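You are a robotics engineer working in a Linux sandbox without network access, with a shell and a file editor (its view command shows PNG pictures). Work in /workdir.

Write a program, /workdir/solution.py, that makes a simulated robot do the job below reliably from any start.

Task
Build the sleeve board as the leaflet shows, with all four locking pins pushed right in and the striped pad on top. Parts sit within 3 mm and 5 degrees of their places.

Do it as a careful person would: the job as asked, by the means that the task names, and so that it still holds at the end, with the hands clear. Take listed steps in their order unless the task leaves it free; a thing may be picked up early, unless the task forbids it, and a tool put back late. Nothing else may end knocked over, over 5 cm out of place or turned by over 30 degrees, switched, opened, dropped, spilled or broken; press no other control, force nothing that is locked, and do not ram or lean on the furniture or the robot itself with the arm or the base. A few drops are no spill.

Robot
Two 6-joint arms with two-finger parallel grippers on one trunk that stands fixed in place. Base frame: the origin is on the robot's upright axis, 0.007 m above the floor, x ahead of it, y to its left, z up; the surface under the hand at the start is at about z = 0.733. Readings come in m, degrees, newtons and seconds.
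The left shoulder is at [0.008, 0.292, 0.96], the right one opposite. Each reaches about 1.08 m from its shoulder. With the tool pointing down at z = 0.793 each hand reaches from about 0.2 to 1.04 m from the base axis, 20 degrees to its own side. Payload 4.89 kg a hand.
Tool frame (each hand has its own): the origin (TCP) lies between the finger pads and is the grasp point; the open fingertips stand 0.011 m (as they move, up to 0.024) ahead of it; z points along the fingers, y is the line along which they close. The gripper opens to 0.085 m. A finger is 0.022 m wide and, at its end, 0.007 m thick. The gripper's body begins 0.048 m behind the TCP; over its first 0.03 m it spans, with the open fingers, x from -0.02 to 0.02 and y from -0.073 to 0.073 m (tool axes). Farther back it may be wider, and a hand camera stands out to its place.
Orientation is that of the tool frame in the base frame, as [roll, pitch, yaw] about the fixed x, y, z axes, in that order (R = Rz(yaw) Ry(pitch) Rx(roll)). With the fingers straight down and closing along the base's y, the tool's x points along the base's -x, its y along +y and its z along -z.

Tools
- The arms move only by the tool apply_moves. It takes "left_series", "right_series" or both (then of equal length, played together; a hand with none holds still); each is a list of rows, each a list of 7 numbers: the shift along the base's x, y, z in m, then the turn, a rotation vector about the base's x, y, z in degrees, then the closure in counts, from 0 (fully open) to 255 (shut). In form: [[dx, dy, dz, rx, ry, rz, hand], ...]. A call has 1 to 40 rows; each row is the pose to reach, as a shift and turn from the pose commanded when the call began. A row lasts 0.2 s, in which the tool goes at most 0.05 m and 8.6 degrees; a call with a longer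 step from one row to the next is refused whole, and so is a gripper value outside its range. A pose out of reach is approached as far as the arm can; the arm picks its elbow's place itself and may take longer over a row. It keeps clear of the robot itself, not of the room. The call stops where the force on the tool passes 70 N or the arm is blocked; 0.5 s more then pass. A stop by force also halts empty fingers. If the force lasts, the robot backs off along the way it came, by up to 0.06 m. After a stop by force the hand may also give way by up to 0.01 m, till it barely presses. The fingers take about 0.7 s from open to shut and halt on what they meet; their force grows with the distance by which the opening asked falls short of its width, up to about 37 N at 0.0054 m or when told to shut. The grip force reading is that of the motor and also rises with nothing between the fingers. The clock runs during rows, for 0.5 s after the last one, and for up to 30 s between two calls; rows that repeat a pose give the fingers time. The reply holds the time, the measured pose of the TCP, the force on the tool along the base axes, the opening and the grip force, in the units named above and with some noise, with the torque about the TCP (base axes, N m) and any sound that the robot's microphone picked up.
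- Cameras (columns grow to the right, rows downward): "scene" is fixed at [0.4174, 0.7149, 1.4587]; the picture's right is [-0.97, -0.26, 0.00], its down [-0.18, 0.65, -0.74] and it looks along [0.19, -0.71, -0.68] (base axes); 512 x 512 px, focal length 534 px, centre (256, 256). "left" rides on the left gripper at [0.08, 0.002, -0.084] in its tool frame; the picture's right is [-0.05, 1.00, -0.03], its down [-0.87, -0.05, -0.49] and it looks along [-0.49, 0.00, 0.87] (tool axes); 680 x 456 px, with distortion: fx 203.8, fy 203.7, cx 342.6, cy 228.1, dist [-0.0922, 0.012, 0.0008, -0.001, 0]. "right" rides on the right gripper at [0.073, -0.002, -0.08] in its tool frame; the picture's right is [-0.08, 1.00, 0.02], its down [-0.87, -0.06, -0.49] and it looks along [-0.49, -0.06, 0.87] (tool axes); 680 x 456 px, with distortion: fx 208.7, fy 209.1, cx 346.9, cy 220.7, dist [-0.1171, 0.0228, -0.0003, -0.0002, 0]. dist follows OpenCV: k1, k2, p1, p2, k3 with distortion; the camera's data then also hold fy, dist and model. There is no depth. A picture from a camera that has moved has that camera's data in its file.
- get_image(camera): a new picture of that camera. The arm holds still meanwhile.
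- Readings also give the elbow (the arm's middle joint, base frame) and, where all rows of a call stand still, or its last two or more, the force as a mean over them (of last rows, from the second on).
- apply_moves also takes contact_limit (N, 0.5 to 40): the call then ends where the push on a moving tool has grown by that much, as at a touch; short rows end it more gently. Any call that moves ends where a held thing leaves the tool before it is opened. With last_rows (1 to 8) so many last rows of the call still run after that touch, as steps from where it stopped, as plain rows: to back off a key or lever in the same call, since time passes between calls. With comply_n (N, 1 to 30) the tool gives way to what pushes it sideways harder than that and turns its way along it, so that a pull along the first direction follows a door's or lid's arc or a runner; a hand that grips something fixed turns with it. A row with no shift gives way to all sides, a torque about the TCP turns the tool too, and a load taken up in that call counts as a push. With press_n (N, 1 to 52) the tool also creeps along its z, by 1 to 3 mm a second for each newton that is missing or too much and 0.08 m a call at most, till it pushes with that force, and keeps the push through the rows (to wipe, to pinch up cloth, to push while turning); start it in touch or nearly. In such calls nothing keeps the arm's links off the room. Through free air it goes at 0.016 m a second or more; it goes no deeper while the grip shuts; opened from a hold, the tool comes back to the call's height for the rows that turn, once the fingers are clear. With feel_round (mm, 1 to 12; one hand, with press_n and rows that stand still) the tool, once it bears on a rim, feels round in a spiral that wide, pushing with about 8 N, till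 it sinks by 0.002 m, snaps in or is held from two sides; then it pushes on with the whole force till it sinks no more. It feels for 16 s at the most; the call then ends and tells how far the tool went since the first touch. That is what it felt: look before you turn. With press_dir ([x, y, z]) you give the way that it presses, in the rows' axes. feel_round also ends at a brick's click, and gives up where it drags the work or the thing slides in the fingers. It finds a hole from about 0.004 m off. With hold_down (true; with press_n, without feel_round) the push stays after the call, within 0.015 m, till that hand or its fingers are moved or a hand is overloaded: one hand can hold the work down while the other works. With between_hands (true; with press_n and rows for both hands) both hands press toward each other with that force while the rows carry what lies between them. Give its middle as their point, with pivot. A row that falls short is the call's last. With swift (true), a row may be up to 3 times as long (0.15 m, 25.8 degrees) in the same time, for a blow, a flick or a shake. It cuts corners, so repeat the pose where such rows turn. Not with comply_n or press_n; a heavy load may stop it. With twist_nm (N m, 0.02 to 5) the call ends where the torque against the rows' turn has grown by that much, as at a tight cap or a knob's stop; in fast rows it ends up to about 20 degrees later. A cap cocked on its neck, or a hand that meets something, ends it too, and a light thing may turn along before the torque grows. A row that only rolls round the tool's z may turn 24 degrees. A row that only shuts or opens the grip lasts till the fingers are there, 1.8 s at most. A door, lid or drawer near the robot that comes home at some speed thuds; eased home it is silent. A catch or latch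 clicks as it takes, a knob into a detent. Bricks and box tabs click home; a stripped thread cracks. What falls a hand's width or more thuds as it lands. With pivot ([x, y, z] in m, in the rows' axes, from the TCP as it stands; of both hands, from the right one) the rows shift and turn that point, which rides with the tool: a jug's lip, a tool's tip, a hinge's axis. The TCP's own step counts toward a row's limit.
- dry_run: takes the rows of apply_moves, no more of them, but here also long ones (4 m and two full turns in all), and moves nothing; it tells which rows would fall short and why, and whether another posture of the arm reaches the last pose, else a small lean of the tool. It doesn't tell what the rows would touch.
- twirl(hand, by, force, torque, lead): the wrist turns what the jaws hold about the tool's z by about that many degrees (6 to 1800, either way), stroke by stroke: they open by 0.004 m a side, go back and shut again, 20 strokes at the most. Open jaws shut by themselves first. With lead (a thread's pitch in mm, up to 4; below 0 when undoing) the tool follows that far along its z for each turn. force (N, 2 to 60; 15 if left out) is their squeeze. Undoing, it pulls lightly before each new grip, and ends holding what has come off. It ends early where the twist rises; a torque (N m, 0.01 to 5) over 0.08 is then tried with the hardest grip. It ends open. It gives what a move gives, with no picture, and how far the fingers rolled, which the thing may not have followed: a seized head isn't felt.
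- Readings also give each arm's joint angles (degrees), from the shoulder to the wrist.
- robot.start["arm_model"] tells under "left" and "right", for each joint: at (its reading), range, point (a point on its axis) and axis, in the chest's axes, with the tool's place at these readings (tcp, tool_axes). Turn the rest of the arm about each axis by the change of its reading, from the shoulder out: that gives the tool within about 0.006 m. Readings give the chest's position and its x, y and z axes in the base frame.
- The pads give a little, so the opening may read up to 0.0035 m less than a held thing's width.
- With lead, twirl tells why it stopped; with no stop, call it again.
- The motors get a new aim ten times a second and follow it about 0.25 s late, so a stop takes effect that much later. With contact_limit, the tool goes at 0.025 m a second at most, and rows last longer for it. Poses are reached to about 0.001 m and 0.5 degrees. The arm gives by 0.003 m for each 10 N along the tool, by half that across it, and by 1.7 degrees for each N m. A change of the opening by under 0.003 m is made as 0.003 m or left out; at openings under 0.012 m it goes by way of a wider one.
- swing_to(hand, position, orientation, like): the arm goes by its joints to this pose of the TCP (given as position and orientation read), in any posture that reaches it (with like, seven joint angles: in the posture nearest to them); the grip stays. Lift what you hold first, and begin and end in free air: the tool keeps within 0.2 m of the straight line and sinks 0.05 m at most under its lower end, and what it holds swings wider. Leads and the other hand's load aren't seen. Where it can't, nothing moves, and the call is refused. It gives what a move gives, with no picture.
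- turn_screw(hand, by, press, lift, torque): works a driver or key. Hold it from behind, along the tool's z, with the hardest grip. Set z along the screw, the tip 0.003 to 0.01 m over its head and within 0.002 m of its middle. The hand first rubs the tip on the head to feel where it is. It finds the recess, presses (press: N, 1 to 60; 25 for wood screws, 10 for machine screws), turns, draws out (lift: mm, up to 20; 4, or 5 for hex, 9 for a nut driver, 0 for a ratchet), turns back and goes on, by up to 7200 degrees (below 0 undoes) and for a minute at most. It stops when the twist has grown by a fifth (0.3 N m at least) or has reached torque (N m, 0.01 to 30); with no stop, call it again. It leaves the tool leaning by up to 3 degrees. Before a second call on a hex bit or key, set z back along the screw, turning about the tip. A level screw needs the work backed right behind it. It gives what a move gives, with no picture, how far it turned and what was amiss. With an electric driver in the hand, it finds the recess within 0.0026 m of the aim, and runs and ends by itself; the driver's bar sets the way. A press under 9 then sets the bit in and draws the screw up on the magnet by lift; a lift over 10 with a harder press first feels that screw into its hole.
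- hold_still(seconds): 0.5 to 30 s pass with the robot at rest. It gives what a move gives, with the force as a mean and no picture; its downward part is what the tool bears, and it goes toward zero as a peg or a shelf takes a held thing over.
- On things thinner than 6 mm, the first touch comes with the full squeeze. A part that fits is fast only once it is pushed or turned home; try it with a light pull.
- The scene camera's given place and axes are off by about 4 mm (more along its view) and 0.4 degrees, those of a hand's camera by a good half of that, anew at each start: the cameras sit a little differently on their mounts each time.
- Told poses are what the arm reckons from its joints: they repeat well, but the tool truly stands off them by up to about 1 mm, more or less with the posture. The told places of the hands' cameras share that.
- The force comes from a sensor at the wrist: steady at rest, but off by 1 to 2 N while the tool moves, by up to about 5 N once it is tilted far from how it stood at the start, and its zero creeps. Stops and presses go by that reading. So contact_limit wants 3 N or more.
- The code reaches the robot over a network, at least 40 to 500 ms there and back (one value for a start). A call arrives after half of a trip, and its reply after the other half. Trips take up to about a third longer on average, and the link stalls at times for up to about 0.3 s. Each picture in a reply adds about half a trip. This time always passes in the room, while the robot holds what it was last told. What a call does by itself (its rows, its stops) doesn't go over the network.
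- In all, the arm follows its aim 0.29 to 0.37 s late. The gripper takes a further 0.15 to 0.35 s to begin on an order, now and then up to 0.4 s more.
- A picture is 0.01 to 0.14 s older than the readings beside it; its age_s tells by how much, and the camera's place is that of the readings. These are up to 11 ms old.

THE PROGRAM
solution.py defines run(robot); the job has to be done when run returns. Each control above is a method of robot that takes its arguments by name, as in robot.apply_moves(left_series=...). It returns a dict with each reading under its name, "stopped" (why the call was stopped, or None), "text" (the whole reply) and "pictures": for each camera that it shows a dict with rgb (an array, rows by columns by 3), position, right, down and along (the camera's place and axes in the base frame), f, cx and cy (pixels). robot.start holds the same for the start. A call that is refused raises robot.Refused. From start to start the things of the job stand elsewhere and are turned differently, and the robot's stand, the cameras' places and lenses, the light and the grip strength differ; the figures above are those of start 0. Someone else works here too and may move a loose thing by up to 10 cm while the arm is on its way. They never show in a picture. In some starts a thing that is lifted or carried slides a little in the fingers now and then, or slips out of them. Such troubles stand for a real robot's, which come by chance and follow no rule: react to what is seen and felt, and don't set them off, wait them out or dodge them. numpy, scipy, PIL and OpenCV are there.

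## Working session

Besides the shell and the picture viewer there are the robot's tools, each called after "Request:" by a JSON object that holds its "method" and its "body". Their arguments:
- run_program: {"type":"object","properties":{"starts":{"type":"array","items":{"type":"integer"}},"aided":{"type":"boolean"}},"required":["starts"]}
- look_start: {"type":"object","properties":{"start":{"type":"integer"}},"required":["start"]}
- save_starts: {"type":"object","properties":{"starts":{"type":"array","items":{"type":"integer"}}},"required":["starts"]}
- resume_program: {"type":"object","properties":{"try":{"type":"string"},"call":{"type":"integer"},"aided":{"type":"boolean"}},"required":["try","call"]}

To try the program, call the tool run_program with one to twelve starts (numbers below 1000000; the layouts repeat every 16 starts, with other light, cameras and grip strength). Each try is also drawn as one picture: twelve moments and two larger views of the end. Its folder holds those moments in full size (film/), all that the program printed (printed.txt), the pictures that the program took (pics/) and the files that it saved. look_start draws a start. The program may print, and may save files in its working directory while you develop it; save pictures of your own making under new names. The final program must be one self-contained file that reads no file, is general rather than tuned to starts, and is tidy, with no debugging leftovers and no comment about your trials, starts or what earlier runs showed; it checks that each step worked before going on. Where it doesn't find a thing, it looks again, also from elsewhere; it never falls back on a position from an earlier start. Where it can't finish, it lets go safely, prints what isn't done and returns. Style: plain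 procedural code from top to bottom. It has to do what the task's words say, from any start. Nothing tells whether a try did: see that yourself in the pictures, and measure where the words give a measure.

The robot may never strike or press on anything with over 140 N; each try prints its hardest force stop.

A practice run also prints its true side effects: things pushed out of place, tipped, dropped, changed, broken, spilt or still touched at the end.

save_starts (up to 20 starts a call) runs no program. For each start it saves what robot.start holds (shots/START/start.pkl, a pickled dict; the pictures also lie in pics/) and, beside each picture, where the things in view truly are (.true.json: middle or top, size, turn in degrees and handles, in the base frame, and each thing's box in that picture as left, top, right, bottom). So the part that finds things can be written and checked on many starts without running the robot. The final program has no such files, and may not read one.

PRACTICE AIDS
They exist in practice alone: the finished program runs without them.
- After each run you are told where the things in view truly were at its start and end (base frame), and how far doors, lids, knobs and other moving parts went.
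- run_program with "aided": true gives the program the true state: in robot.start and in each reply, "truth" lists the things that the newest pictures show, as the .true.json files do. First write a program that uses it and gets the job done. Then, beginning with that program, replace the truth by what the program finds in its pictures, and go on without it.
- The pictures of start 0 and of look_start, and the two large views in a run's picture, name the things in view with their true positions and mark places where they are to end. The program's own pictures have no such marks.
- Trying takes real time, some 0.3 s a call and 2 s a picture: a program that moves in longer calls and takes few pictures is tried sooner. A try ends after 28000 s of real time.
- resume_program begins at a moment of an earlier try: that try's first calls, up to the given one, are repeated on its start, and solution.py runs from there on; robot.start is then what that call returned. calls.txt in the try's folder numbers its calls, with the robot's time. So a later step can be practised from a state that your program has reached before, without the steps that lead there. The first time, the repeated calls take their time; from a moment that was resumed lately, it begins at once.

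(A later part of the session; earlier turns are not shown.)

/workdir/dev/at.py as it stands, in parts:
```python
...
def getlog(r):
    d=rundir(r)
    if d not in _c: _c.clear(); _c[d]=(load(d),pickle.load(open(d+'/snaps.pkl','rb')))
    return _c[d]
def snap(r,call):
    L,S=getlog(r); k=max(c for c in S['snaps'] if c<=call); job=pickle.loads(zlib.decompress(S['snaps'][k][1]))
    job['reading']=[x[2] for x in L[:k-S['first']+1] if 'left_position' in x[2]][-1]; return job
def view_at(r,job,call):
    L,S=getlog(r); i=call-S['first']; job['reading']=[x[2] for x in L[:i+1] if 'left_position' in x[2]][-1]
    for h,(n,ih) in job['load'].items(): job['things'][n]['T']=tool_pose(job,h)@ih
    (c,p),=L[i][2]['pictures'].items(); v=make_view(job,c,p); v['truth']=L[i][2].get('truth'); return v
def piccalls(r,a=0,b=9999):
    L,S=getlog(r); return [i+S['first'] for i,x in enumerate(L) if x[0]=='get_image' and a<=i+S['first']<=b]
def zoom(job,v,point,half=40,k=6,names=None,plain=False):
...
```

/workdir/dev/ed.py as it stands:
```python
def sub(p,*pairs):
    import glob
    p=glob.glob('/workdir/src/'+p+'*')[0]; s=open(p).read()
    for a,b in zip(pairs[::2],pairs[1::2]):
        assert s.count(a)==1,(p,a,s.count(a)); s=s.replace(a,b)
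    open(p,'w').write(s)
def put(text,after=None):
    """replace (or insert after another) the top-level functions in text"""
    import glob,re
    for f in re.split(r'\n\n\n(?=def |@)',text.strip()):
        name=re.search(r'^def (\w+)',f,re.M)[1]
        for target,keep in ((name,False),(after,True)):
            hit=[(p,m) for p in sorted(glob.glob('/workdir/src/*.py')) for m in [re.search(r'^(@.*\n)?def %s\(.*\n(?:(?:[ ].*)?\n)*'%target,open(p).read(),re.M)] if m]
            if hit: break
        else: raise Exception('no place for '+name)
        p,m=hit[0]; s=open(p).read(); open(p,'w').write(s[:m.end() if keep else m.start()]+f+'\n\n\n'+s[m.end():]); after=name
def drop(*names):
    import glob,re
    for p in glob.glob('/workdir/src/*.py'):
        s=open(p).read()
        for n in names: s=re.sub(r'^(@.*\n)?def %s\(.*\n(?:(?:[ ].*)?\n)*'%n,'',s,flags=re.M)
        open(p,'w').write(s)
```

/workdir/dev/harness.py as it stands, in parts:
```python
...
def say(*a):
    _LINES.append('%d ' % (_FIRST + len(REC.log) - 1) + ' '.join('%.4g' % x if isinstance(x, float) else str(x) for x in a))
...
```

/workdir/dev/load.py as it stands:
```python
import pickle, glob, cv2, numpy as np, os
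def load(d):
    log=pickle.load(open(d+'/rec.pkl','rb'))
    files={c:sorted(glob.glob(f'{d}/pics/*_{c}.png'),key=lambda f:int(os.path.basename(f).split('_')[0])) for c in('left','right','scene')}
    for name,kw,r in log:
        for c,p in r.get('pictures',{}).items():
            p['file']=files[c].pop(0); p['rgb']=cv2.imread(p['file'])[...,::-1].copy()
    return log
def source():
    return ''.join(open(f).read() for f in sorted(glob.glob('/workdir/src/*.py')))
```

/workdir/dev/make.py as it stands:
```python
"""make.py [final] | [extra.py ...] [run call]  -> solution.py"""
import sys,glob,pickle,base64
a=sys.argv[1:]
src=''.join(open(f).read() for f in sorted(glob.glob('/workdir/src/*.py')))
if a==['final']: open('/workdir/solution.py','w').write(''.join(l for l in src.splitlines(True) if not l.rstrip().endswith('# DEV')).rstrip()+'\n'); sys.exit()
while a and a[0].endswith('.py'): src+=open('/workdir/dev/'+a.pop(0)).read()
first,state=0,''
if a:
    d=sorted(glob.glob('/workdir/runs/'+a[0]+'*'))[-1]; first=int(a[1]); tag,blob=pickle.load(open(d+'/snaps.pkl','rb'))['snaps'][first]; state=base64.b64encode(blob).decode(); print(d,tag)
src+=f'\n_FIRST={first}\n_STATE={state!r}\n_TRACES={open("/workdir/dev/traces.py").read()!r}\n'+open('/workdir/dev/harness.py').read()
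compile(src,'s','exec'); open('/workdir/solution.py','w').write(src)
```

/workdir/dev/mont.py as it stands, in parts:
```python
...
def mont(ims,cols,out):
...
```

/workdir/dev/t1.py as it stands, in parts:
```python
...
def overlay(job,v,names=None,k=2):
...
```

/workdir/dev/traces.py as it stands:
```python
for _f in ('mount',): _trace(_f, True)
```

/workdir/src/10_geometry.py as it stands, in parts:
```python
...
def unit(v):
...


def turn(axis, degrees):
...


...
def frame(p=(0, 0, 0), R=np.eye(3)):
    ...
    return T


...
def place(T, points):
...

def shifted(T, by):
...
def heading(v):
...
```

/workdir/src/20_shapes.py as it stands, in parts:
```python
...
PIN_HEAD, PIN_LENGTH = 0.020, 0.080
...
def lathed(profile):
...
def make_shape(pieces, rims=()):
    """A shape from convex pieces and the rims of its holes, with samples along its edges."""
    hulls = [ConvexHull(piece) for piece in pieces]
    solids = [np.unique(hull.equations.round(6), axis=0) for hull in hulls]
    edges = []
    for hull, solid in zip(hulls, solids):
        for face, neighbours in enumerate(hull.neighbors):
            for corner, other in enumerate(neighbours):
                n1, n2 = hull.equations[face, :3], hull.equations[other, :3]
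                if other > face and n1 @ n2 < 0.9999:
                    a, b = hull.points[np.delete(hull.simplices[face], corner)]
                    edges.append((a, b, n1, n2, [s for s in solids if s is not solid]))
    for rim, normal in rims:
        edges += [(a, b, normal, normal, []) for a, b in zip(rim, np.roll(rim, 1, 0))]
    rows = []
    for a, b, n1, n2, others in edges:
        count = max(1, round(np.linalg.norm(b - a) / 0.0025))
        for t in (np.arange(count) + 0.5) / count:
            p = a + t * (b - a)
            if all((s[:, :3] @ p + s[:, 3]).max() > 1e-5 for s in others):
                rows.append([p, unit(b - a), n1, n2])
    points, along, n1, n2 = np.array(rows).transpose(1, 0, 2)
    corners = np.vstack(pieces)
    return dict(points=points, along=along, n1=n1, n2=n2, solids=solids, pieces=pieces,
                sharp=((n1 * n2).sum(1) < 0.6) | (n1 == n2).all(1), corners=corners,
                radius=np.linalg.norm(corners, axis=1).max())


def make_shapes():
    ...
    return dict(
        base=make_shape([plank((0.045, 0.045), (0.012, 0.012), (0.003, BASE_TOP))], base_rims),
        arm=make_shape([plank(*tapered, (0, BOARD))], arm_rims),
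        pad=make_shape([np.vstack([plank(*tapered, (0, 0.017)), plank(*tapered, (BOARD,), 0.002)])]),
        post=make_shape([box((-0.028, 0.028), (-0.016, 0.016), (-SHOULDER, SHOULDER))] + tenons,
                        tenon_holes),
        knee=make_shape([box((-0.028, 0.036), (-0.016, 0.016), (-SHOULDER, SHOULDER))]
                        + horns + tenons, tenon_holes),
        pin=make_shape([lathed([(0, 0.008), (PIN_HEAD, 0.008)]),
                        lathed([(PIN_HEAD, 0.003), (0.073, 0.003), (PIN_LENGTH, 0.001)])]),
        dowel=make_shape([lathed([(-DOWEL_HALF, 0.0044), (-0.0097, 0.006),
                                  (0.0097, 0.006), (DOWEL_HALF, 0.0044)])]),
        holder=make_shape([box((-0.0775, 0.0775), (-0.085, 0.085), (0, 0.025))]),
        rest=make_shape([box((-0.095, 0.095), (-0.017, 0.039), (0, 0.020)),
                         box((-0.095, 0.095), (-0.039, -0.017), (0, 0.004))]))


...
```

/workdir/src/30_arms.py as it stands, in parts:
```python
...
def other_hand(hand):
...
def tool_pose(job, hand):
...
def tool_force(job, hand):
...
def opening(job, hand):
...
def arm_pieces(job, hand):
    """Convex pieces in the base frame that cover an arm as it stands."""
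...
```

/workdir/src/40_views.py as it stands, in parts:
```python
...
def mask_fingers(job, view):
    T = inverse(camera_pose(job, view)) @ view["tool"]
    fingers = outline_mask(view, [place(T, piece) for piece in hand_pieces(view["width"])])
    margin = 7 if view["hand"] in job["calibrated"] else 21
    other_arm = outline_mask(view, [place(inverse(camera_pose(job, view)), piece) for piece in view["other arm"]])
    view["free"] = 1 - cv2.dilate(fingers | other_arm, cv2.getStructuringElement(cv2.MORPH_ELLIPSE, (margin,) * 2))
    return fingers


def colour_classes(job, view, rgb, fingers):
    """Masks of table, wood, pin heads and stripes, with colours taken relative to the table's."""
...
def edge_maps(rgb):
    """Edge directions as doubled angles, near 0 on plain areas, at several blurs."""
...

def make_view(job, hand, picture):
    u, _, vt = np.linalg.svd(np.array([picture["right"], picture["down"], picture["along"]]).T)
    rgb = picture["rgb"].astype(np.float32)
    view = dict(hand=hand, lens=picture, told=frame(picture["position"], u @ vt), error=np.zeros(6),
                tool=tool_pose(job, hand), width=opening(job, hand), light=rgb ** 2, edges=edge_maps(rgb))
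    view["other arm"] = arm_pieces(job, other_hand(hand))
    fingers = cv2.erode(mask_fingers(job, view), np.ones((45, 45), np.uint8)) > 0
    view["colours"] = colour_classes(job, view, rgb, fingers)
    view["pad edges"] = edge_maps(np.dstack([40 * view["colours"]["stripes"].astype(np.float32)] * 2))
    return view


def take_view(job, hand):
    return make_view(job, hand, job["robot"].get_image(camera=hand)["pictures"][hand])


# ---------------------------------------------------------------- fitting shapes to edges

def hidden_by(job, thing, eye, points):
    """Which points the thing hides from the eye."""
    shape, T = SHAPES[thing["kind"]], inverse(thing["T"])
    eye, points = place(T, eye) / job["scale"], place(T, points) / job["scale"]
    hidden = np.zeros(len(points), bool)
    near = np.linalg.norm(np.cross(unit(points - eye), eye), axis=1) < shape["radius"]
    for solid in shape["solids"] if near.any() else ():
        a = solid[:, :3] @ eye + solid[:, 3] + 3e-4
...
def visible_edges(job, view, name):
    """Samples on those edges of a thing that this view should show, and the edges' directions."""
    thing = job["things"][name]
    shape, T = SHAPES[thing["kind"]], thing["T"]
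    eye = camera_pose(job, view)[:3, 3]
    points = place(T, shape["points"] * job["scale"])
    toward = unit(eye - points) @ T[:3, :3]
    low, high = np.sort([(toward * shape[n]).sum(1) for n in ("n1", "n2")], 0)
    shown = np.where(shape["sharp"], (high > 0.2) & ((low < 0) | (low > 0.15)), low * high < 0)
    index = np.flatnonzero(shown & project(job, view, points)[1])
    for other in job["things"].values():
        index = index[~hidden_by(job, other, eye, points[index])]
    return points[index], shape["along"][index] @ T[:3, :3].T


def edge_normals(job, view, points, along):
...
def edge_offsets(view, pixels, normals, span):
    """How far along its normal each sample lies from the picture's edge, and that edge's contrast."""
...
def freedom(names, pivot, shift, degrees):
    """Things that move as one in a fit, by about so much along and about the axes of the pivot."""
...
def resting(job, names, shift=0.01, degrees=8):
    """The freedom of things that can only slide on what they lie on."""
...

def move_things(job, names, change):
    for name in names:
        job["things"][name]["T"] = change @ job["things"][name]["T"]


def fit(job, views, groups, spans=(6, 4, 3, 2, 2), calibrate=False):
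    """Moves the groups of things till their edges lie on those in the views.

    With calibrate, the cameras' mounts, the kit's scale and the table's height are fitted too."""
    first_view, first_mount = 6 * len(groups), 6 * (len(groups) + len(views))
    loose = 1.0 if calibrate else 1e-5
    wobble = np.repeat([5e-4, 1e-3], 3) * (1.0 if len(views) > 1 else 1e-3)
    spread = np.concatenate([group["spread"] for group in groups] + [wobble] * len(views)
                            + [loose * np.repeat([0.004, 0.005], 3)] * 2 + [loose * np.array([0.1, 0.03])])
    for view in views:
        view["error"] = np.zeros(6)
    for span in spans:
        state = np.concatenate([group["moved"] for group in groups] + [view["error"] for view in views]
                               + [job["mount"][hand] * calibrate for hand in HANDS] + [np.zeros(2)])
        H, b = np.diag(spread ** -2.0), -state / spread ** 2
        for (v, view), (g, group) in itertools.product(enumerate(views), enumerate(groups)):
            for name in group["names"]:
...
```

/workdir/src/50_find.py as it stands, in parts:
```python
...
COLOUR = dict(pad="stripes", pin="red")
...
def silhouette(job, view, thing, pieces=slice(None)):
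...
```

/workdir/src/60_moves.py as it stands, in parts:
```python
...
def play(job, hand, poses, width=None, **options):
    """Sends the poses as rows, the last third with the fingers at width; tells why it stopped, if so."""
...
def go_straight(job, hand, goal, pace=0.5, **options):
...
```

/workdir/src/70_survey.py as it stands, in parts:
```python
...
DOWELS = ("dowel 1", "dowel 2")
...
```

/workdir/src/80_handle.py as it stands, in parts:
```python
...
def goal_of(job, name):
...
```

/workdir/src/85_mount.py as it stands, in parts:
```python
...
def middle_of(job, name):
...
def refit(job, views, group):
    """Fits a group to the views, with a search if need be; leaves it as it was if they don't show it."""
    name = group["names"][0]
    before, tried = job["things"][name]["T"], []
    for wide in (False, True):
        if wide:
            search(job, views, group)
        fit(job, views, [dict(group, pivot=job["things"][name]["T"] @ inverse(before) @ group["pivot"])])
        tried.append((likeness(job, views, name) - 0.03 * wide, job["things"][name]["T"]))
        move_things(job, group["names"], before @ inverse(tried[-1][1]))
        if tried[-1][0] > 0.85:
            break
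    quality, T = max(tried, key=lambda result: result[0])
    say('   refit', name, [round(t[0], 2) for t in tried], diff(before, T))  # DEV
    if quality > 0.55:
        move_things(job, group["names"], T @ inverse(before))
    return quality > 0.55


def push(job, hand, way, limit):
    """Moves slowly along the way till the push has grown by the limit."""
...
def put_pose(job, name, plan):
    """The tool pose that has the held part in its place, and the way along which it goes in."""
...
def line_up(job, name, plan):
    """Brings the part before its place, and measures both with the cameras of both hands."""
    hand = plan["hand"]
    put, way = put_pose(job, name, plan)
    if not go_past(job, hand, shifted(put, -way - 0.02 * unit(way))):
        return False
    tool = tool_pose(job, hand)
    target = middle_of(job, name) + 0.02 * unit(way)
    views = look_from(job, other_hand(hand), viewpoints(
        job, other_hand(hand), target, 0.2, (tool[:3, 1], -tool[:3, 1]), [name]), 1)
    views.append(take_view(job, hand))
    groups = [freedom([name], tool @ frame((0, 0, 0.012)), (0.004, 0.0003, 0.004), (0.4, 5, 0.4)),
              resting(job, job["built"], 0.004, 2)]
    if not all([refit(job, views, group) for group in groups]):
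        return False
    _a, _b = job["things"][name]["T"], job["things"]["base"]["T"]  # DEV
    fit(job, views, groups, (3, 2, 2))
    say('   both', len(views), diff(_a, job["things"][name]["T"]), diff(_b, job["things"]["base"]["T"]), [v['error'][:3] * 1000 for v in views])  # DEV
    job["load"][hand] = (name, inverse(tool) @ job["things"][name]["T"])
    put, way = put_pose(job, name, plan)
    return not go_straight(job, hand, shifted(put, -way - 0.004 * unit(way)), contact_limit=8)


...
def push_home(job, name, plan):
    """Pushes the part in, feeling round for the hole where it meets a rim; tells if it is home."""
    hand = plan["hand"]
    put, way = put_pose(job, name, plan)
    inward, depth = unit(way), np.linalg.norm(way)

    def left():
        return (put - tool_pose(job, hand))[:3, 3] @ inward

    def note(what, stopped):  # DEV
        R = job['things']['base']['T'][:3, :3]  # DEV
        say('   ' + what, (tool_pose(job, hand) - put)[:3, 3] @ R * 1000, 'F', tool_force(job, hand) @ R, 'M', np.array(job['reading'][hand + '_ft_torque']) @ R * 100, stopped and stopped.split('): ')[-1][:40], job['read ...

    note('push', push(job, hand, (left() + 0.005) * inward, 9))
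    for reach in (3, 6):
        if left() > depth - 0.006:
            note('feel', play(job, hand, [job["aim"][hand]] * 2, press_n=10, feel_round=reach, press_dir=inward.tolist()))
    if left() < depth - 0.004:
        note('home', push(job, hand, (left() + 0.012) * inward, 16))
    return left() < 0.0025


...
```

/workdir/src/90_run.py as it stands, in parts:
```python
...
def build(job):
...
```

View /workdir/v/a.png

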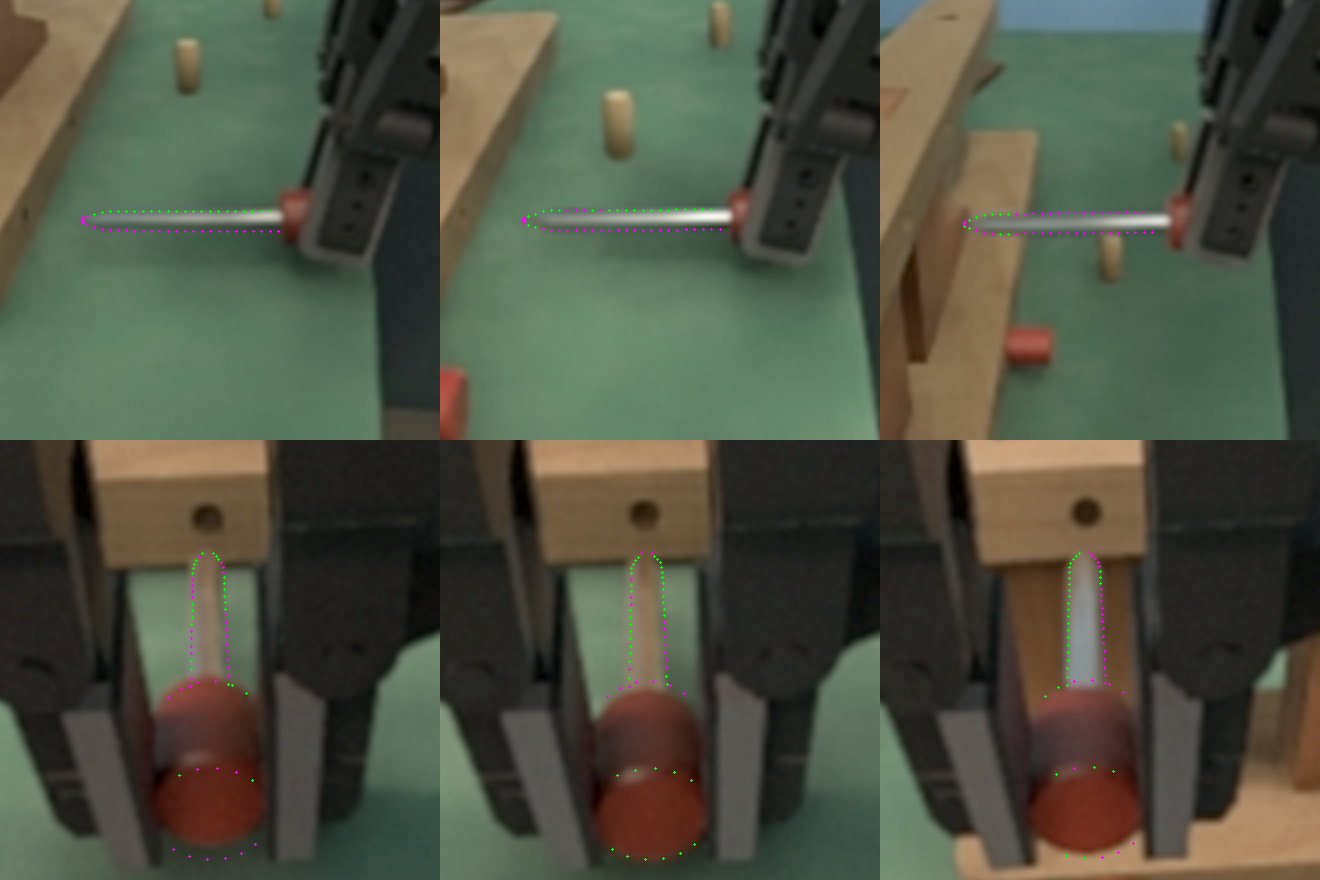

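```bash
cd /workdir && export OPENBLAS_NUM_THREADS=1 && python3 - <<'E'
import sys; sys.path.insert(0,'/workdir/dev')
from ed import *
sub('20','lathed([(0, 0.008), (PIN_HEAD, 0.008)]),','lathed([(0, 0.0073), (0.0007, 0.008), (0.0193, 0.008), (PIN_HEAD, 0.0073)]),')
put('''
def make_view(job, hand, picture):
    u, _, vt = np.linalg.svd(np.array([picture["right"], picture["down"], picture["along"]]).T)
    view = dict(hand=hand, lens=picture, told=frame(picture["position"], u @ vt), error=np.zeros(6),
                tool=tool_pose(job, hand), width=opening(job, hand), other_arm=arm_pieces(job, other_hand(hand)))
    rgb = picture["rgb"].astype(np.float32)
    fingers = cv2.erode(mask_fingers(job, view), np.ones((45, 45), np.uint8)) > 0
    colours = colour_classes(job, view, rgb, fingers)
    red, stripes = (cv2.GaussianBlur(colours[name].astype(np.float32), (0, 0), 0.8) for name in ("red", "stripes"))
    view.update(colours=colours, light=np.dstack([rgb ** 2, 150 ** 2 * red]),
                edges=edge_maps(np.dstack([rgb, 150 * red])), pad_edges=edge_maps(np.dstack([50 * stripes] * 2)))
    return view


def edge_support(job, views, name):
    """The share of a thing's edges that the views show where they are expected."""
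    tolerance = 2.0 if job["things"][name]["kind"] == "pin" else 1.0
    found = []
    for view in views:
        points, along = visible_edges(job, view, name)
        if len(points):
            offsets, contrast = edge_offsets(view, *edge_normals(job, view, points, along), 3)
            found += list((abs(offsets) < tolerance) & (contrast > 7))
    return sum(found) / max(len(found), 10)
''')
sub('40','view["other arm"]','view["other_arm"]')
sub('50','"pad edges"','"pad_edges"')
E
cat > dev/t5.py <<'E'
from at import *
ims=[]
def cmp(job,n,v):
    T=job['things'][n]['T']; m=place(T,(0,0,.04*job['scale'])); print('   ',[((m-t['centre'])*1000,round(90-T[2,2]*57.3-t['tilt']-.5,1),round(heading(T[:,2])-90-t['yaw'],1)) for t in v['truth'] if np.linalg.norm(m-t['centre'])<.02])
for g,c,n in((72,81,'pin 1'),(94,102,'pin 2'),(133,142,'pin 3')):
    job=snap('014',g); v=view_at('014',job,g); cmp(job,n,v); refit(job,[v],resting(job,[n],.005,5)); cmp(job,n,v); ims.append(zoom(job,v,middle_of(job,n),45,4,[n]))
    job=snap('014',c); vs=[view_at('014',job,i) for i in piccalls('014',0,c)[-2:]]
    refit(job,vs,freedom([n],tool_pose(job,'right')@frame((0,0,.012)),(.004,.0003,.004),(.4,5,.4))); cmp(job,n,vs[1]); ims.append(zoom(job,vs[1],middle_of(job,n),45,4,[n]))
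mont(ims[::2]+ims[1::2],3,'v/a.png')
E
python3 dev/t5.py | sed 's/np.float64//g;s/array//g'
```

```text
    [(([-0.57,  0.72, -0.41]), (-0.5), (1.5))]
   refit pin 1 [(0.97)] [ 0.   -0.09  0.33] [-2.89 -0.    0.  ]
    [(([-0.03,  2.72, -0.41]), (-0.5), (4.3))]
   refit pin 1 [(0.73), (0.92)] [-1.77 -0.05 -1.86] [-0.29  0.62 -0.08]
    [(([-2.71, -0.51,  0.79]), (-0.9), (0.5))]
    [(([-0.92,  0.13, -0.42]), (-0.5), (0.2))]
   refit pin 2 [(0.92)] [ 0.   -0.37 -0.48] [-1.84 -0.   -0.  ]
    [(([-1.26,  1.19, -0.42]), (-0.5), (2.0))]
   refit pin 2 [(0.79), (0.76)] [ 0.93  0.14 -0.73] [-0.12 -0.39  0.03]
    [(([ 0.68,  0.54, -0.54]), (-0.8), (-0.3))]
    [(([ 0.28, -1.5 , -0.42]), (-0.5), (-0.2))]
   refit pin 3 [(1.0)] [ 0.   -0.24 -1.33] [-5.76 -0.   -0.  ]
    [(([-0.61,  2.73, -0.42]), (-0.5), (5.5))]
   refit pin 3 [(0.92)] [-1.3   0.04 -0.98] [-0.01  1.29 -0.  ]
    [(([-0.19,  0.14,  0.42]), (0.8), (0.3))]
```

View /workdir/v/a.png

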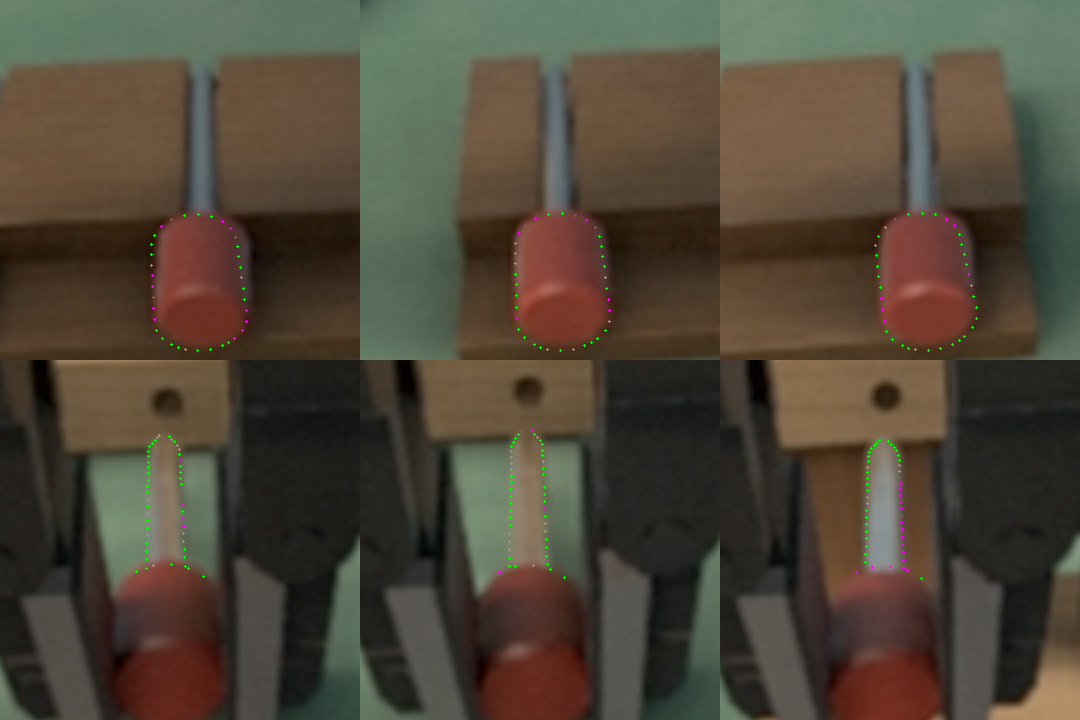

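```bash
cd /workdir && export OPENBLAS_NUM_THREADS=1 && python3 - <<'E'
import sys; sys.path.insert(0,'/workdir/dev')
from ed import *
sub('20','count = max(1, round(np.linalg.norm(b - a) / 0.0025))','count = int(np.linalg.norm(b - a) / 0.0025 + 0.7)')
sub('40','''        index = index[~hidden_by(job, other, eye, points[index])]
''','''        if (thing["kind"], other["kind"]) != ("pin", "rest"):
            index = index[~hidden_by(job, other, eye, points[index])]
''','''    view["free"] = 1 - cv2.dilate(fingers | other_arm, cv2.getStructuringElement(cv2.MORPH_ELLIPSE, (margin,) * 2))''',
'''    view["free"] = 1 - (other_arm | cv2.dilate(fingers, cv2.getStructuringElement(cv2.MORPH_ELLIPSE, (margin,) * 2)))''')
sub('85','''    if left() < depth - 0.004:
        note('home', push(job, hand, (left() + 0.012) * inward, 16))
    return left() < 0.0025''','''    for limit in (12, 20):
        if 0.003 < left() < depth - 0.004 or name in DOWELS + ("pad",):
            note('home', push(job, hand, (left() + 0.012) * inward, limit))
    return left() < 0.004''')
E
python3 dev/t5.py | sed 's/np.float64//g;s/array//g'
cat > dev/exp3.py <<'E'
def resume(job):
    global take, plan_mount
    t,p=take,plan_mount
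    def once(*a):
        global take, plan_mount
        take,plan_mount=t,p; return True
    take=once; plan_mount=lambda *a: job['plan']
    build(job)
E
python3 dev/make.py exp3.py 014 137
```

```text
    [(([-0.57,  0.72, -0.41]), (-0.5), (1.5))]
   refit pin 1 [(0.92)] [0.   0.94 0.61] [ 0.72  0.   -0.  ]
    [(([ 0.08,  1.05, -0.41]), (-0.5), (0.7))]
   refit pin 1 [(0.73), (0.71)] [-0.54  0.18 -0.53] [-0.09  0.32  0.03]
    [(([-1.38, -0.36, -0.22]), (-1.2), (0.3))]
    [(([-0.92,  0.13, -0.42]), (-0.5), (0.2))]
   refit pin 2 [(0.8), (0.9)] [ 0.   -0.29 -0.45] [-1.6  0.  -0. ]
    [(([-1.24,  1.09, -0.42]), (-0.5), (1.8))]
   refit pin 2 [(0.77), (0.75)] [ 0.34  0.18 -1.46] [-0.1  -0.05  0.03]
    [(([-0.05,  0.53, -0.2 ]), (-0.5), (-0.3))]
    [(([ 0.28, -1.5 , -0.42]), (-0.5), (-0.2))]
   refit pin 3 [(0.87)] [ 0.    0.5  -1.31] [0.49 0.   0.  ]
    [(([-0.99, -1.15, -0.42]), (-0.5), (-0.7))]
   refit pin 3 [(0.85)] [-2.06  0.05 -1.66] [ 0.    1.61 -0.  ]
    [(([-0.86,  0.09,  0.94]), (1.1), (0.3))]
/workdir/runs/014_start0 ('line_up', 'pin 3')
```

Request:
{"method": "resume_program", "body": {"try": "014_start0", "call": 137, "aided": true}}

```text
start 0: the program crashed; ended at 447 s after 47 calls; force stops 0; side effects: sb dowel0 is still touched; picture: runs/015_start0/film.png
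truly, at the start (base frame, m): base board middle [0.633, -0.068, 0.745], turned -87.0 degrees; straight post middle [0.519, 0.053, 0.799], turned 129.0 degrees; knee post middle [0.563, 0.299, 0.793], turned -90.0 degrees; arm board middle [0.751, -0.066, 0.743], turned -93.0 degrees; locking pin middle [0.745, -0.351, 0.751], turned -99.0 degrees; locking pin middle [0.736, -0.403, 0.751], turned -99.0 degrees; locking pin middle [0.728, -0.456, 0.751], turned -99.0 degrees; locking pin middle [0.72, -0.509, 0.751], turned -99.0 degrees; dowel middle [0.54, -0.095, 0.747], turned 176.0 degrees; dowel middle [0.497, -0.272, 0.747], turned 139.0 degrees; striped pad middle [0.863, -0.101, 0.743], turned -87.0 degrees; pin rest middle [0.733, -0.43, 0.743], turned -99.0 degrees; post holder middle [0.764, 0.281, 0.746], turned -97.0 degrees
truly, at the end (base frame, m): base board middle [0.637, -0.067, 0.745], turned -86.0 degrees; straight post middle [0.626, 0.087, 0.803], turned 94.0 degrees; knee post middle [0.635, -0.042, 0.803], turned -86.0 degrees; arm board middle [0.637, -0.067, 0.859], turned -86.0 degrees; locking pin middle [0.605, -0.006, 0.747], turned -86.0 degrees; locking pin middle [0.624, -0.004, 0.858], turned -86.0 degrees; locking pin middle [0.599, 0.085, 0.747], turned -86.0 degrees; locking pin middle [0.616, 0.087, 0.858], turned -86.0 degrees; dowel middle [0.628, 0.043, 0.899], turned -164.0 degrees; dowel middle [0.497, -0.272, 0.747], turned 139.0 degrees; striped pad middle [0.863, -0.101, 0.743], turned -87.0 degrees; post holder middle [0.764, 0.281, 0.746], turned -97.0 degrees; sleeve board leaflet middle [1.029, -0.055, 0.866], turned -92.0 degrees
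real 143 s, cpu 6 s
Traceback (most recent call last):
  File "solution.py", line 1397, in run
    globals().get('resume', build)(job)
    ~~~~~~~~~~~~~~~~~~~~~~~~~~~~~~^^^^^
  File "solution.py", line 1347, in resume
    build(job)
    ~~~~~^^^^^
  File "solution.py", line 1324, in build
    mount(job, name)
    ~~~~~^^^^^^^^^^^
  File "solution.py", line 1385, in outer
    r = inner(job, *a, **k)
  File "solution.py", line 1303, in mount
    assert line_up(job, name, plan)
           ~~~~~~~^^^^^^^^^^^^^^^^^
AssertionError
```

```bash
cd /workdir && cat > dev/tr <<'E'
#!/bin/bash
cat $(ls -d /workdir/runs/$1* | tail -1)/trace.txt | sed 's/np.float64//g;s/array//g;s/the force on the tool changed by as much/CONTACT/;s/  */ /g' | cut -c1-170
E
chmod +x dev/tr; dev/tr 015
```

```text
137 >> mount pin 3
137 right [1. 0. 0.3]
142 refit pin 3 [(0.91)] [-1.8 0.1 -1.3] [-0. 1.6 0. ]
142 refit base [(0.92)] [-0.3 -0.6 0. ] [-0. 0. 0.]
142 both 2 [ 1.2 -0. -0.1] [-0. 0. -0.] [-0.1 -0. 0. ] [0. 0. 0.] [([ 0.1, -1.4, 0.2]), ([-0.1, -0.9, 0.8])]
146 hold [-1.2 -0.5 41.1] [-0.1 -0.5 -0.7] [-0.3 -0.4 0.3]
147 push [ 0.4 -0.8 1. ] F [ 1.1 -2.2 0.3] M [5.5 6.6 3. ] CONTACT 361.5
152 mount pin 3 -> None
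152 >> mount pin 4
152 right [1. 0. 0.3]
154 refit pin 4 [(0.9)] [-0. 0.5 -0. ] [1.2 0. 0. ]
157 width 0.01705 0.0163 [-0.1 -0.3 -1. ]
162 refit pin 4 [(0.92)] [-2.2 0.1 -0.5] [0. 2.9 0. ]
162 refit base [(0.91)] [0.1 0.4 0. ] [-0. 0. -0.1]
162 both 2 [ 0.6 -0. -0.6] [-0.1 0.3 -0. ] [ 0.4 -1.1 -0. ] [-0. 0. -0.2] [([-0. , -0.5, -0.1]), ([-0.2, -1.1, 1.1])]
166 hold [-2. -0.4 43.3] [-1.3 -0.9 -1.7] [-0.4 -0.6 0.4]
167 push [ 0.4 -16.1 1.8] F [0. 4.9 0.4] M [18.6 8.7 6.9] CONTACT 407.2
168 home [ 0.3 -1.6 2.5] F [ 1.4 -2.7 2.3] M [ 7.8 11.4 4.9] CONTACT 410.4
173 mount pin 4 -> None
173 >> mount dowel 1
173 right [ 0. 0. -1.]
175 refit dowel 1 [(0.87)] [-0.2 0.3 -0. ] [-0. 0. 0.2]
178 width 0.01279 0.0127 [-0.9 0. 0.2]
184 refit dowel 1 [(0.91)] [ 0.1 0.1 -0.1] [0.7 0.4 0. ]
184 refit base [0.0, -0.03] [-1.4 -2.4 -0. ] [-0. 0. -0.4]
```

```bash
cd /workdir && export OPENBLAS_NUM_THREADS=1 && cat > dev/show.py <<'E'
"""show.py run call [n] [name] [half] [k]: overlay of the last n pictures up to call"""
from at import *
r,c=sys.argv[1],int(sys.argv[2]); n=int(sys.argv[3]) if len(sys.argv)>3 else 2
job=snap(r,c); ims=[]
for i in piccalls(r,0,c)[-n:]:
    v=view_at(r,job,i)
    ims.append(zoom(job,v,middle_of(job,sys.argv[4]),*map(int,sys.argv[5:7])) if len(sys.argv)>4 else overlay(job,v,k=1)); cv2.putText(ims[-1],f"{i} {v['hand']}",(5,15),0,.5,(0,255,255),1)
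mont(ims,min(len(ims),2 if len(sys.argv)<5 else 3),'/workdir/v/a.png')
E
python3 dev/show.py 015 184
```

```text
(no output)
```

View /workdir/v/a.png

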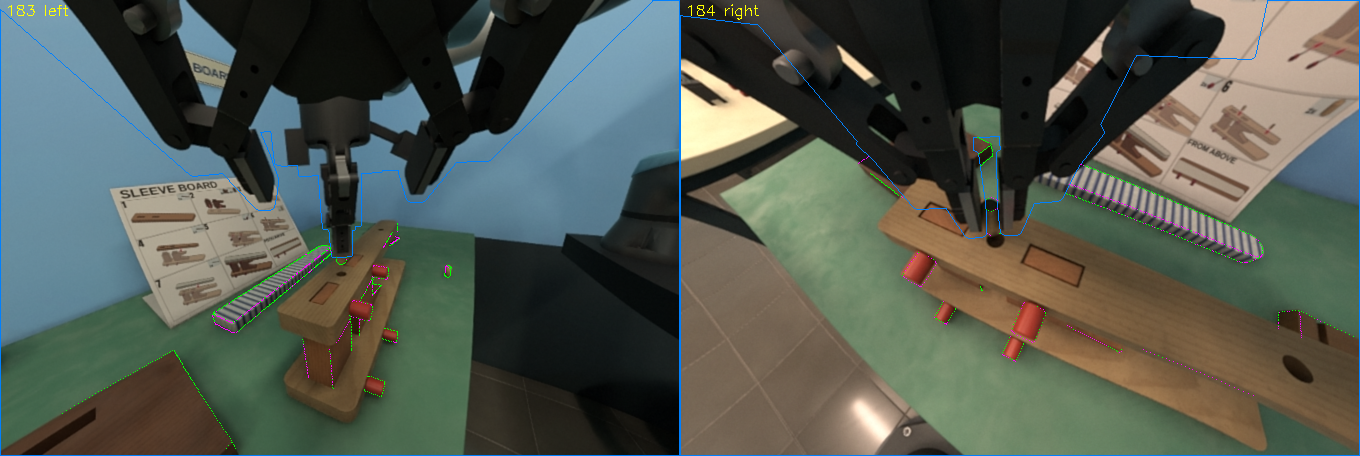

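```bash
cd /workdir && export OPENBLAS_NUM_THREADS=1 && cd dev && python3 - <<'E'
from at import *
j=snap('015',184); print(np.linalg.det(j['things']['base']['T']),sorted(getlog('015')[1]['snaps']))
from ed import *
put('''
def move_things(job, names, change):
    for name in names:
        T = change @ job["things"][name]["T"]
        job["things"][name]["T"] = frame(T[:3, 3], Rotation.from_matrix(T[:3, :3]).as_matrix())


def likeness(job, views, *names):
    """How well edges and colours in the views agree with the poses of these things, from 0 to 1."""
    edged, coloured = [], []
    for view, name in itertools.product(views, names):
        thing = job["things"][name]
        shiny = thing["kind"] == "pin"
        points, along = visible_edges(job, view, name)
        if len(points):
            offsets, contrast = edge_offsets(view, *edge_normals(job, view, points, along), 3)
            edged += list((abs(offsets) < 1 + shiny) & (contrast > 7))
            shown = silhouette(job, view, thing, slice(1 if shiny else None)) & (view["free"] > 0)
            coloured += list(view["colours"][COLOUR.get(thing["kind"], "wood")][shown][::3])
    return sum(edged) / max(len(edged), 10) * min(1.0, sum(coloured) / (0.8 * len(coloured) + 1))
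''')
drop('edge_support')
sub('85','likeness(job, views, name) - 0.03','likeness(job, views, *group["names"]) - 0.03',
'''              resting(job, job["built"], 0.004, 2)]''','''              resting(job, work(job), 0.004, 2)]''')
put('''
def work(job):
    """The parts that are put together so far, the uppermost wooden board first."""
    return sorted(job["built"], key=lambda name: name != "arm")
''','middle_of')
E
cd /workdir; cat > dev/exp3.py <<'E'
def resume(job):
    move_things(job,list(job['things']),np.eye(4))
    job['things']['base']['T']=frame((.637,-.067,job['table']),turn(Z,-86))
    for n in job['built'][1:]: job['things'][n]['T']=goal_of(job,n)[0]
    build(job)
E
python3 dev/make.py exp3.py 015 173
```

```text
0.9802850853744814 [137, 146, 152, 158, 166, 173, 179]
/workdir/runs/015_start0 ('mount', 'dowel 1')
```

Request:
{"method": "resume_program", "body": {"try": "015_start0", "call": 173, "aided": true}}

```text
start 0: the program crashed; ended at 471 s after 19 calls; force stops 0; side effects: sb dowel0 is still touched; picture: runs/016_start0/film.png
truly, at the start (base frame, m): base board middle [0.633, -0.068, 0.745], turned -87.0 degrees; straight post middle [0.519, 0.053, 0.799], turned 129.0 degrees; knee post middle [0.563, 0.299, 0.793], turned -90.0 degrees; arm board middle [0.751, -0.066, 0.743], turned -93.0 degrees; locking pin middle [0.745, -0.351, 0.751], turned -99.0 degrees; locking pin middle [0.736, -0.403, 0.751], turned -99.0 degrees; locking pin middle [0.728, -0.456, 0.751], turned -99.0 degrees; locking pin middle [0.72, -0.509, 0.751], turned -99.0 degrees; dowel middle [0.54, -0.095, 0.747], turned 176.0 degrees; dowel middle [0.497, -0.272, 0.747], turned 139.0 degrees; striped pad middle [0.863, -0.101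, 0.743], turned -87.0 degrees; pin rest middle [0.733, -0.43, 0.743], turned -99.0 degrees; post holder middle [0.764, 0.281, 0.746], turned -97.0 degrees
truly, at the end (base frame, m): base board middle [0.637, -0.067, 0.745], turned -86.0 degrees; straight post middle [0.625, 0.087, 0.803], turned 95.0 degrees; knee post middle [0.635, -0.042, 0.803], turned -86.0 degrees; arm board middle [0.637, -0.068, 0.859], turned -85.0 degrees; locking pin middle [0.605, -0.006, 0.746], turned -86.0 degrees; locking pin middle [0.569, -0.008, 0.76], turned -81.0 degrees; locking pin middle [0.599, 0.085, 0.747], turned -86.0 degrees; locking pin middle [0.615, 0.086, 0.858], turned -85.0 degrees; dowel middle [0.628, 0.041, 0.874], turned -162.0 degrees; dowel middle [0.497, -0.272, 0.747], turned 139.0 degrees; striped pad middle [0.863, -0.101, 0.743], turned -87.0 degrees; post holder middle [0.764, 0.281, 0.746], turned -97.0 degrees; sleeve board leaflet middle [1.029, -0.055, 0.866], turned -92.0 degrees
real 87 s, cpu 5 s
Traceback (most recent call last):
  File "solution.py", line 1393, in run
    globals().get('resume', build)(job)
    ~~~~~~~~~~~~~~~~~~~~~~~~~~~~~~^^^^^
  File "solution.py", line 1343, in resume
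    build(job)
    ~~~~~^^^^^
  File "solution.py", line 1323, in build
    mount(job, name)
    ~~~~~^^^^^^^^^^^
  File "solution.py", line 1381, in outer
    r = inner(job, *a, **k)
  File "solution.py", line 1307, in mount
    take_view(job, hand); take_view(job, other); assert ok
                                                        ^^
AssertionError
```

```bash
cd /workdir && dev/tr 016
```

```text
173 >> mount dowel 1
173 right [-0. 0. -1.]
177 refit dowel 1 [(0.87)] [-0.2 0.4 -0. ] [ 0. -0. -0.7]
180 width 0.01279 0.0127 [-0.5 -1. -0.1]
185 refit dowel 1 [(0.77), (0.48)] [ 0.4 -0.9 -0.7] [0.9 0.6 0. ]
185 refit arm [(0.85)] [ 0. -0.2 0. ] [0. 0. 0.1]
185 both 2 [-0. 0. -0.6] [-0.7 -0.4 0. ] [0. 0. 0.] [ 0. 0. -0.] [([-0.1, -0.8, 0.5]), ([ 0.3, -0.2, 0.5])]
187 push [0.1 0.7 8.5] F [ 0.8 -1. 1.4] M [17. 13.8 2. ] CONTACT 448.8
188 feel [ 2.4 -0.7 6.3] F [3.2 1.6 8.5] M [18.6 7.7 11. ] None 466.3
189 home [ 2.2 -1.5 5.4] F [0.2 1.1 0.1] M [28.6 21. 2. ] CONTACT 468.1
190 home [ 1.8 -1.6 4.9] F [0.6 1.6 0.2] M [22.8 24.4 3. ] CONTACT 470.4
```

```bash
cd /workdir && export OPENBLAS_NUM_THREADS=1 && python3 dev/replay.py calls 016_start0 0 13 | cut -c1-120; python3 - <<'E'
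import pickle
L=pickle.load(open('/workdir/runs/016_start0/rec.pkl','rb'))
for i,(n,k,r) in enumerate(L):
    if n!='apply_moves' or i<4: print(i,[(a['centre'],a['tilt']) for a in r.get('truth',[]) if a['name']=='locking pin' and abs(a['centre'][1])<.05])
E
```

```text
0 start  412.7    
1 apply  419.7 r n9 [0.4893, -0.0985, 0.8113] F[-0.1, -0.6, 0.5] w0.0851    
2 apply  425.3 l n23 [0.3397, 0.4201, 1.0325] F[-0.1, -0.1, -0.9] w0.0    
3 apply  427.0 r n4 [0.5401, -0.0947, 0.8129] F[-0.9, -1.2, -0.8] w0.0851    
4 get_i right     
5 apply  430.4 r n3 [0.5397, -0.0945, 0.8025] F[-0.6, -0.4, -0.1] w0.0348    
6 apply  432.7 r n4 [0.5394, -0.0945, 0.7725] F[-0.4, -0.9, 0.0] w0.0348 {'contact_limit': 8}   
7 apply  434.4 r n1 [0.5394, -0.0946, 0.7725] F[-0.5, -1.0, -0.1] w0.0127    
8 apply  436.1 r n4 [0.5395, -0.0947, 0.8025] F[-0.6, -1.1, 0.1] w0.0127    
9 apply  439.7 r n13 [0.6288, 0.0431, 0.9275] F[-0.6, -0.8, 0.0] w0.0127    
10 apply  443.1 l n12 [0.5705, 0.1448, 0.9987] F[1.0, -0.2, -0.1] w0.0851    
11 get_i left     
12 get_i right     
13 apply  446.2 r n3 [0.6282, 0.0419, 0.9131] F[-0.7, -0.9, 0.0] w0.0127 {'contact_limit': 8}   
0 [([0.605, -0.006, 0.746], 88), ([0.569, -0.009, 0.76], 62)]
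1 [([0.605, -0.006, 0.746], 88), ([0.569, -0.009, 0.76], 62)]
2 [([0.605, -0.006, 0.746], 88), ([0.569, -0.009, 0.76], 62)]
3 [([0.605, -0.006, 0.746], 88), ([0.569, -0.009, 0.76], 62)]
4 [([0.605, -0.006, 0.746], 88), ([0.569, -0.009, 0.76], 62)]
11 [([0.605, -0.006, 0.746], 88), ([0.569, -0.009, 0.76], 62)]
12 [([0.605, -0.006, 0.746], 88), ([0.569, -0.009, 0.76], 62)]
18 [([0.605, -0.006, 0.746], 88), ([0.569, -0.008, 0.76], 62)]
19 [([0.605, -0.006, 0.746], 88), ([0.569, -0.008, 0.76], 62)]
```

View /workdir/runs/016_start0/film.png

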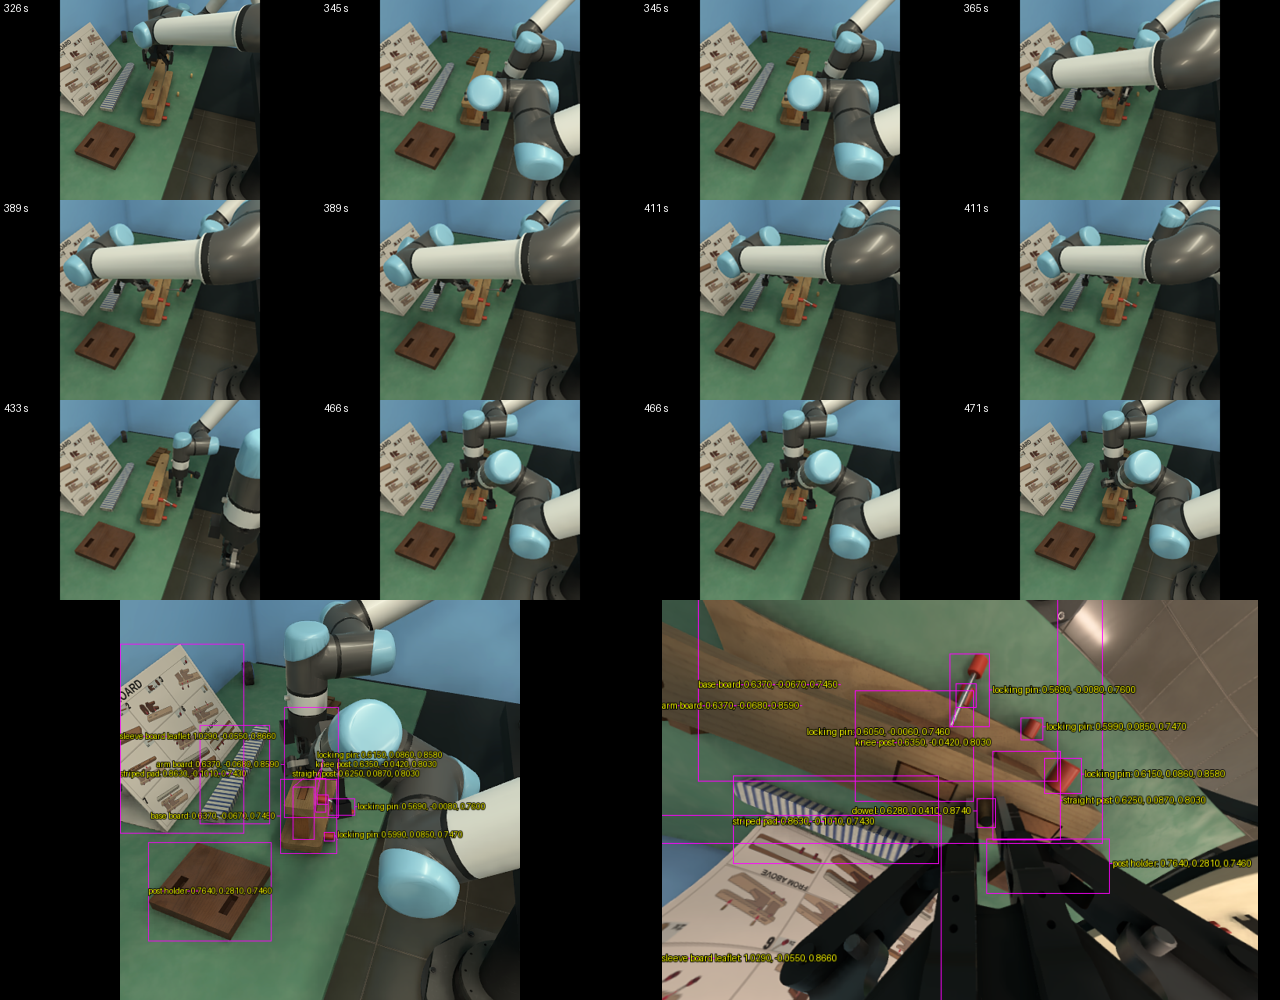

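```bash
cd /workdir
cat > dev/exp3.py <<'E'
def push_home(job,name,plan):
    hand=plan['hand']; put,way=put_pose(job,name,plan); u=unit(way); R=job['things']['base']['T'][:3,:3]
    for k in [5,2,2,2,2,2,2,2,2,2,2,2,2]:
        st=play(job,hand,[shifted(job['aim'][hand],k*.001*u)]*2)
        say((tool_pose(job,hand)-put)[:3,3]@R*1000,'F',tool_force(job,hand)@R,st,[(t['centre'],t['tilt']) for t in job['reading']['truth'] if name.split()[0] in t['name'] and t['centre'][2]>.8][-1:])
        if tool_force(job,hand)[2]>38: break
    go_straight(job,hand,tool_pose(job,hand))
    return True
def resume(job):
    move_things(job,list(job['things']),np.eye(4))
    job['things']['base']['T']=frame((.637,-.067,job['table']),turn(Z,-86))
    for n in job['built'][1:]: job['things'][n]['T']=goal_of(job,n)[0]
    build(job)
E
python3 dev/make.py exp3.py 015 173
```

```text
/workdir/runs/015_start0 ('mount', 'dowel 1')
```

Request:
{"method": "resume_program", "body": {"try": "015_start0", "call": 173, "aided": true}}

```text
start 0: the program crashed; ended at 548 s after 73 calls; force stops 0; side effects: none; picture: runs/017_start0/film.png
truly, at the start (base frame, m): base board middle [0.633, -0.068, 0.745], turned -87.0 degrees; straight post middle [0.519, 0.053, 0.799], turned 129.0 degrees; knee post middle [0.563, 0.299, 0.793], turned -90.0 degrees; arm board middle [0.751, -0.066, 0.743], turned -93.0 degrees; locking pin middle [0.745, -0.351, 0.751], turned -99.0 degrees; locking pin middle [0.736, -0.403, 0.751], turned -99.0 degrees; locking pin middle [0.728, -0.456, 0.751], turned -99.0 degrees; locking pin middle [0.72, -0.509, 0.751], turned -99.0 degrees; dowel middle [0.54, -0.095, 0.747], turned 176.0 degrees; dowel middle [0.497, -0.272, 0.747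], turned 139.0 degrees; striped pad middle [0.863, -0.101, 0.743], turned -87.0 degrees; pin rest middle [0.733, -0.43, 0.743], turned -99.0 degrees; post holder middle [0.764, 0.281, 0.746], turned -97.0 degrees
truly, at the end (base frame, m): base board middle [0.637, -0.067, 0.745], turned -86.0 degrees; straight post middle [0.625, 0.087, 0.803], turned 94.0 degrees; knee post middle [0.635, -0.042, 0.803], turned -85.0 degrees; arm board middle [0.637, -0.067, 0.859], turned -86.0 degrees; locking pin middle [0.606, -0.006, 0.746], turned -86.0 degrees; locking pin middle [0.569, -0.008, 0.76], turned -81.0 degrees; locking pin middle [0.599, 0.085, 0.747], turned -86.0 degrees; locking pin middle [0.615, 0.086, 0.858], turned -85.0 degrees; dowel middle [0.629, 0.043, 0.872], turned -158.0 degrees; dowel middle [0.645, -0.174, 0.874], turned 160.0 degrees; striped pad middle [0.802, -0.088, 0.743], turned -87.0 degrees; sleeve board leaflet middle [1.029, -0.055, 0.866], turned -92.0 degrees; post holder middle [0.764, 0.281, 0.746], turned -97.0 degrees; pin rest middle [0.734, -0.43, 0.743], turned -99.0 degrees
real 151 s, cpu 8 s
Traceback (most recent call last):
  File "solution.py", line 1401, in run
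    globals().get('resume', build)(job)
    ~~~~~~~~~~~~~~~~~~~~~~~~~~~~~~^^^^^
  File "solution.py", line 1351, in resume
    build(job)
    ~~~~~^^^^^
  File "solution.py", line 1323, in build
    mount(job, name)
    ~~~~~^^^^^^^^^^^
  File "solution.py", line 1389, in outer
    r = inner(job, *a, **k)
  File "solution.py", line 1302, in mount
    assert line_up(job, name, plan)
           ~~~~~~~^^^^^^^^^^^^^^^^^
AssertionError
```

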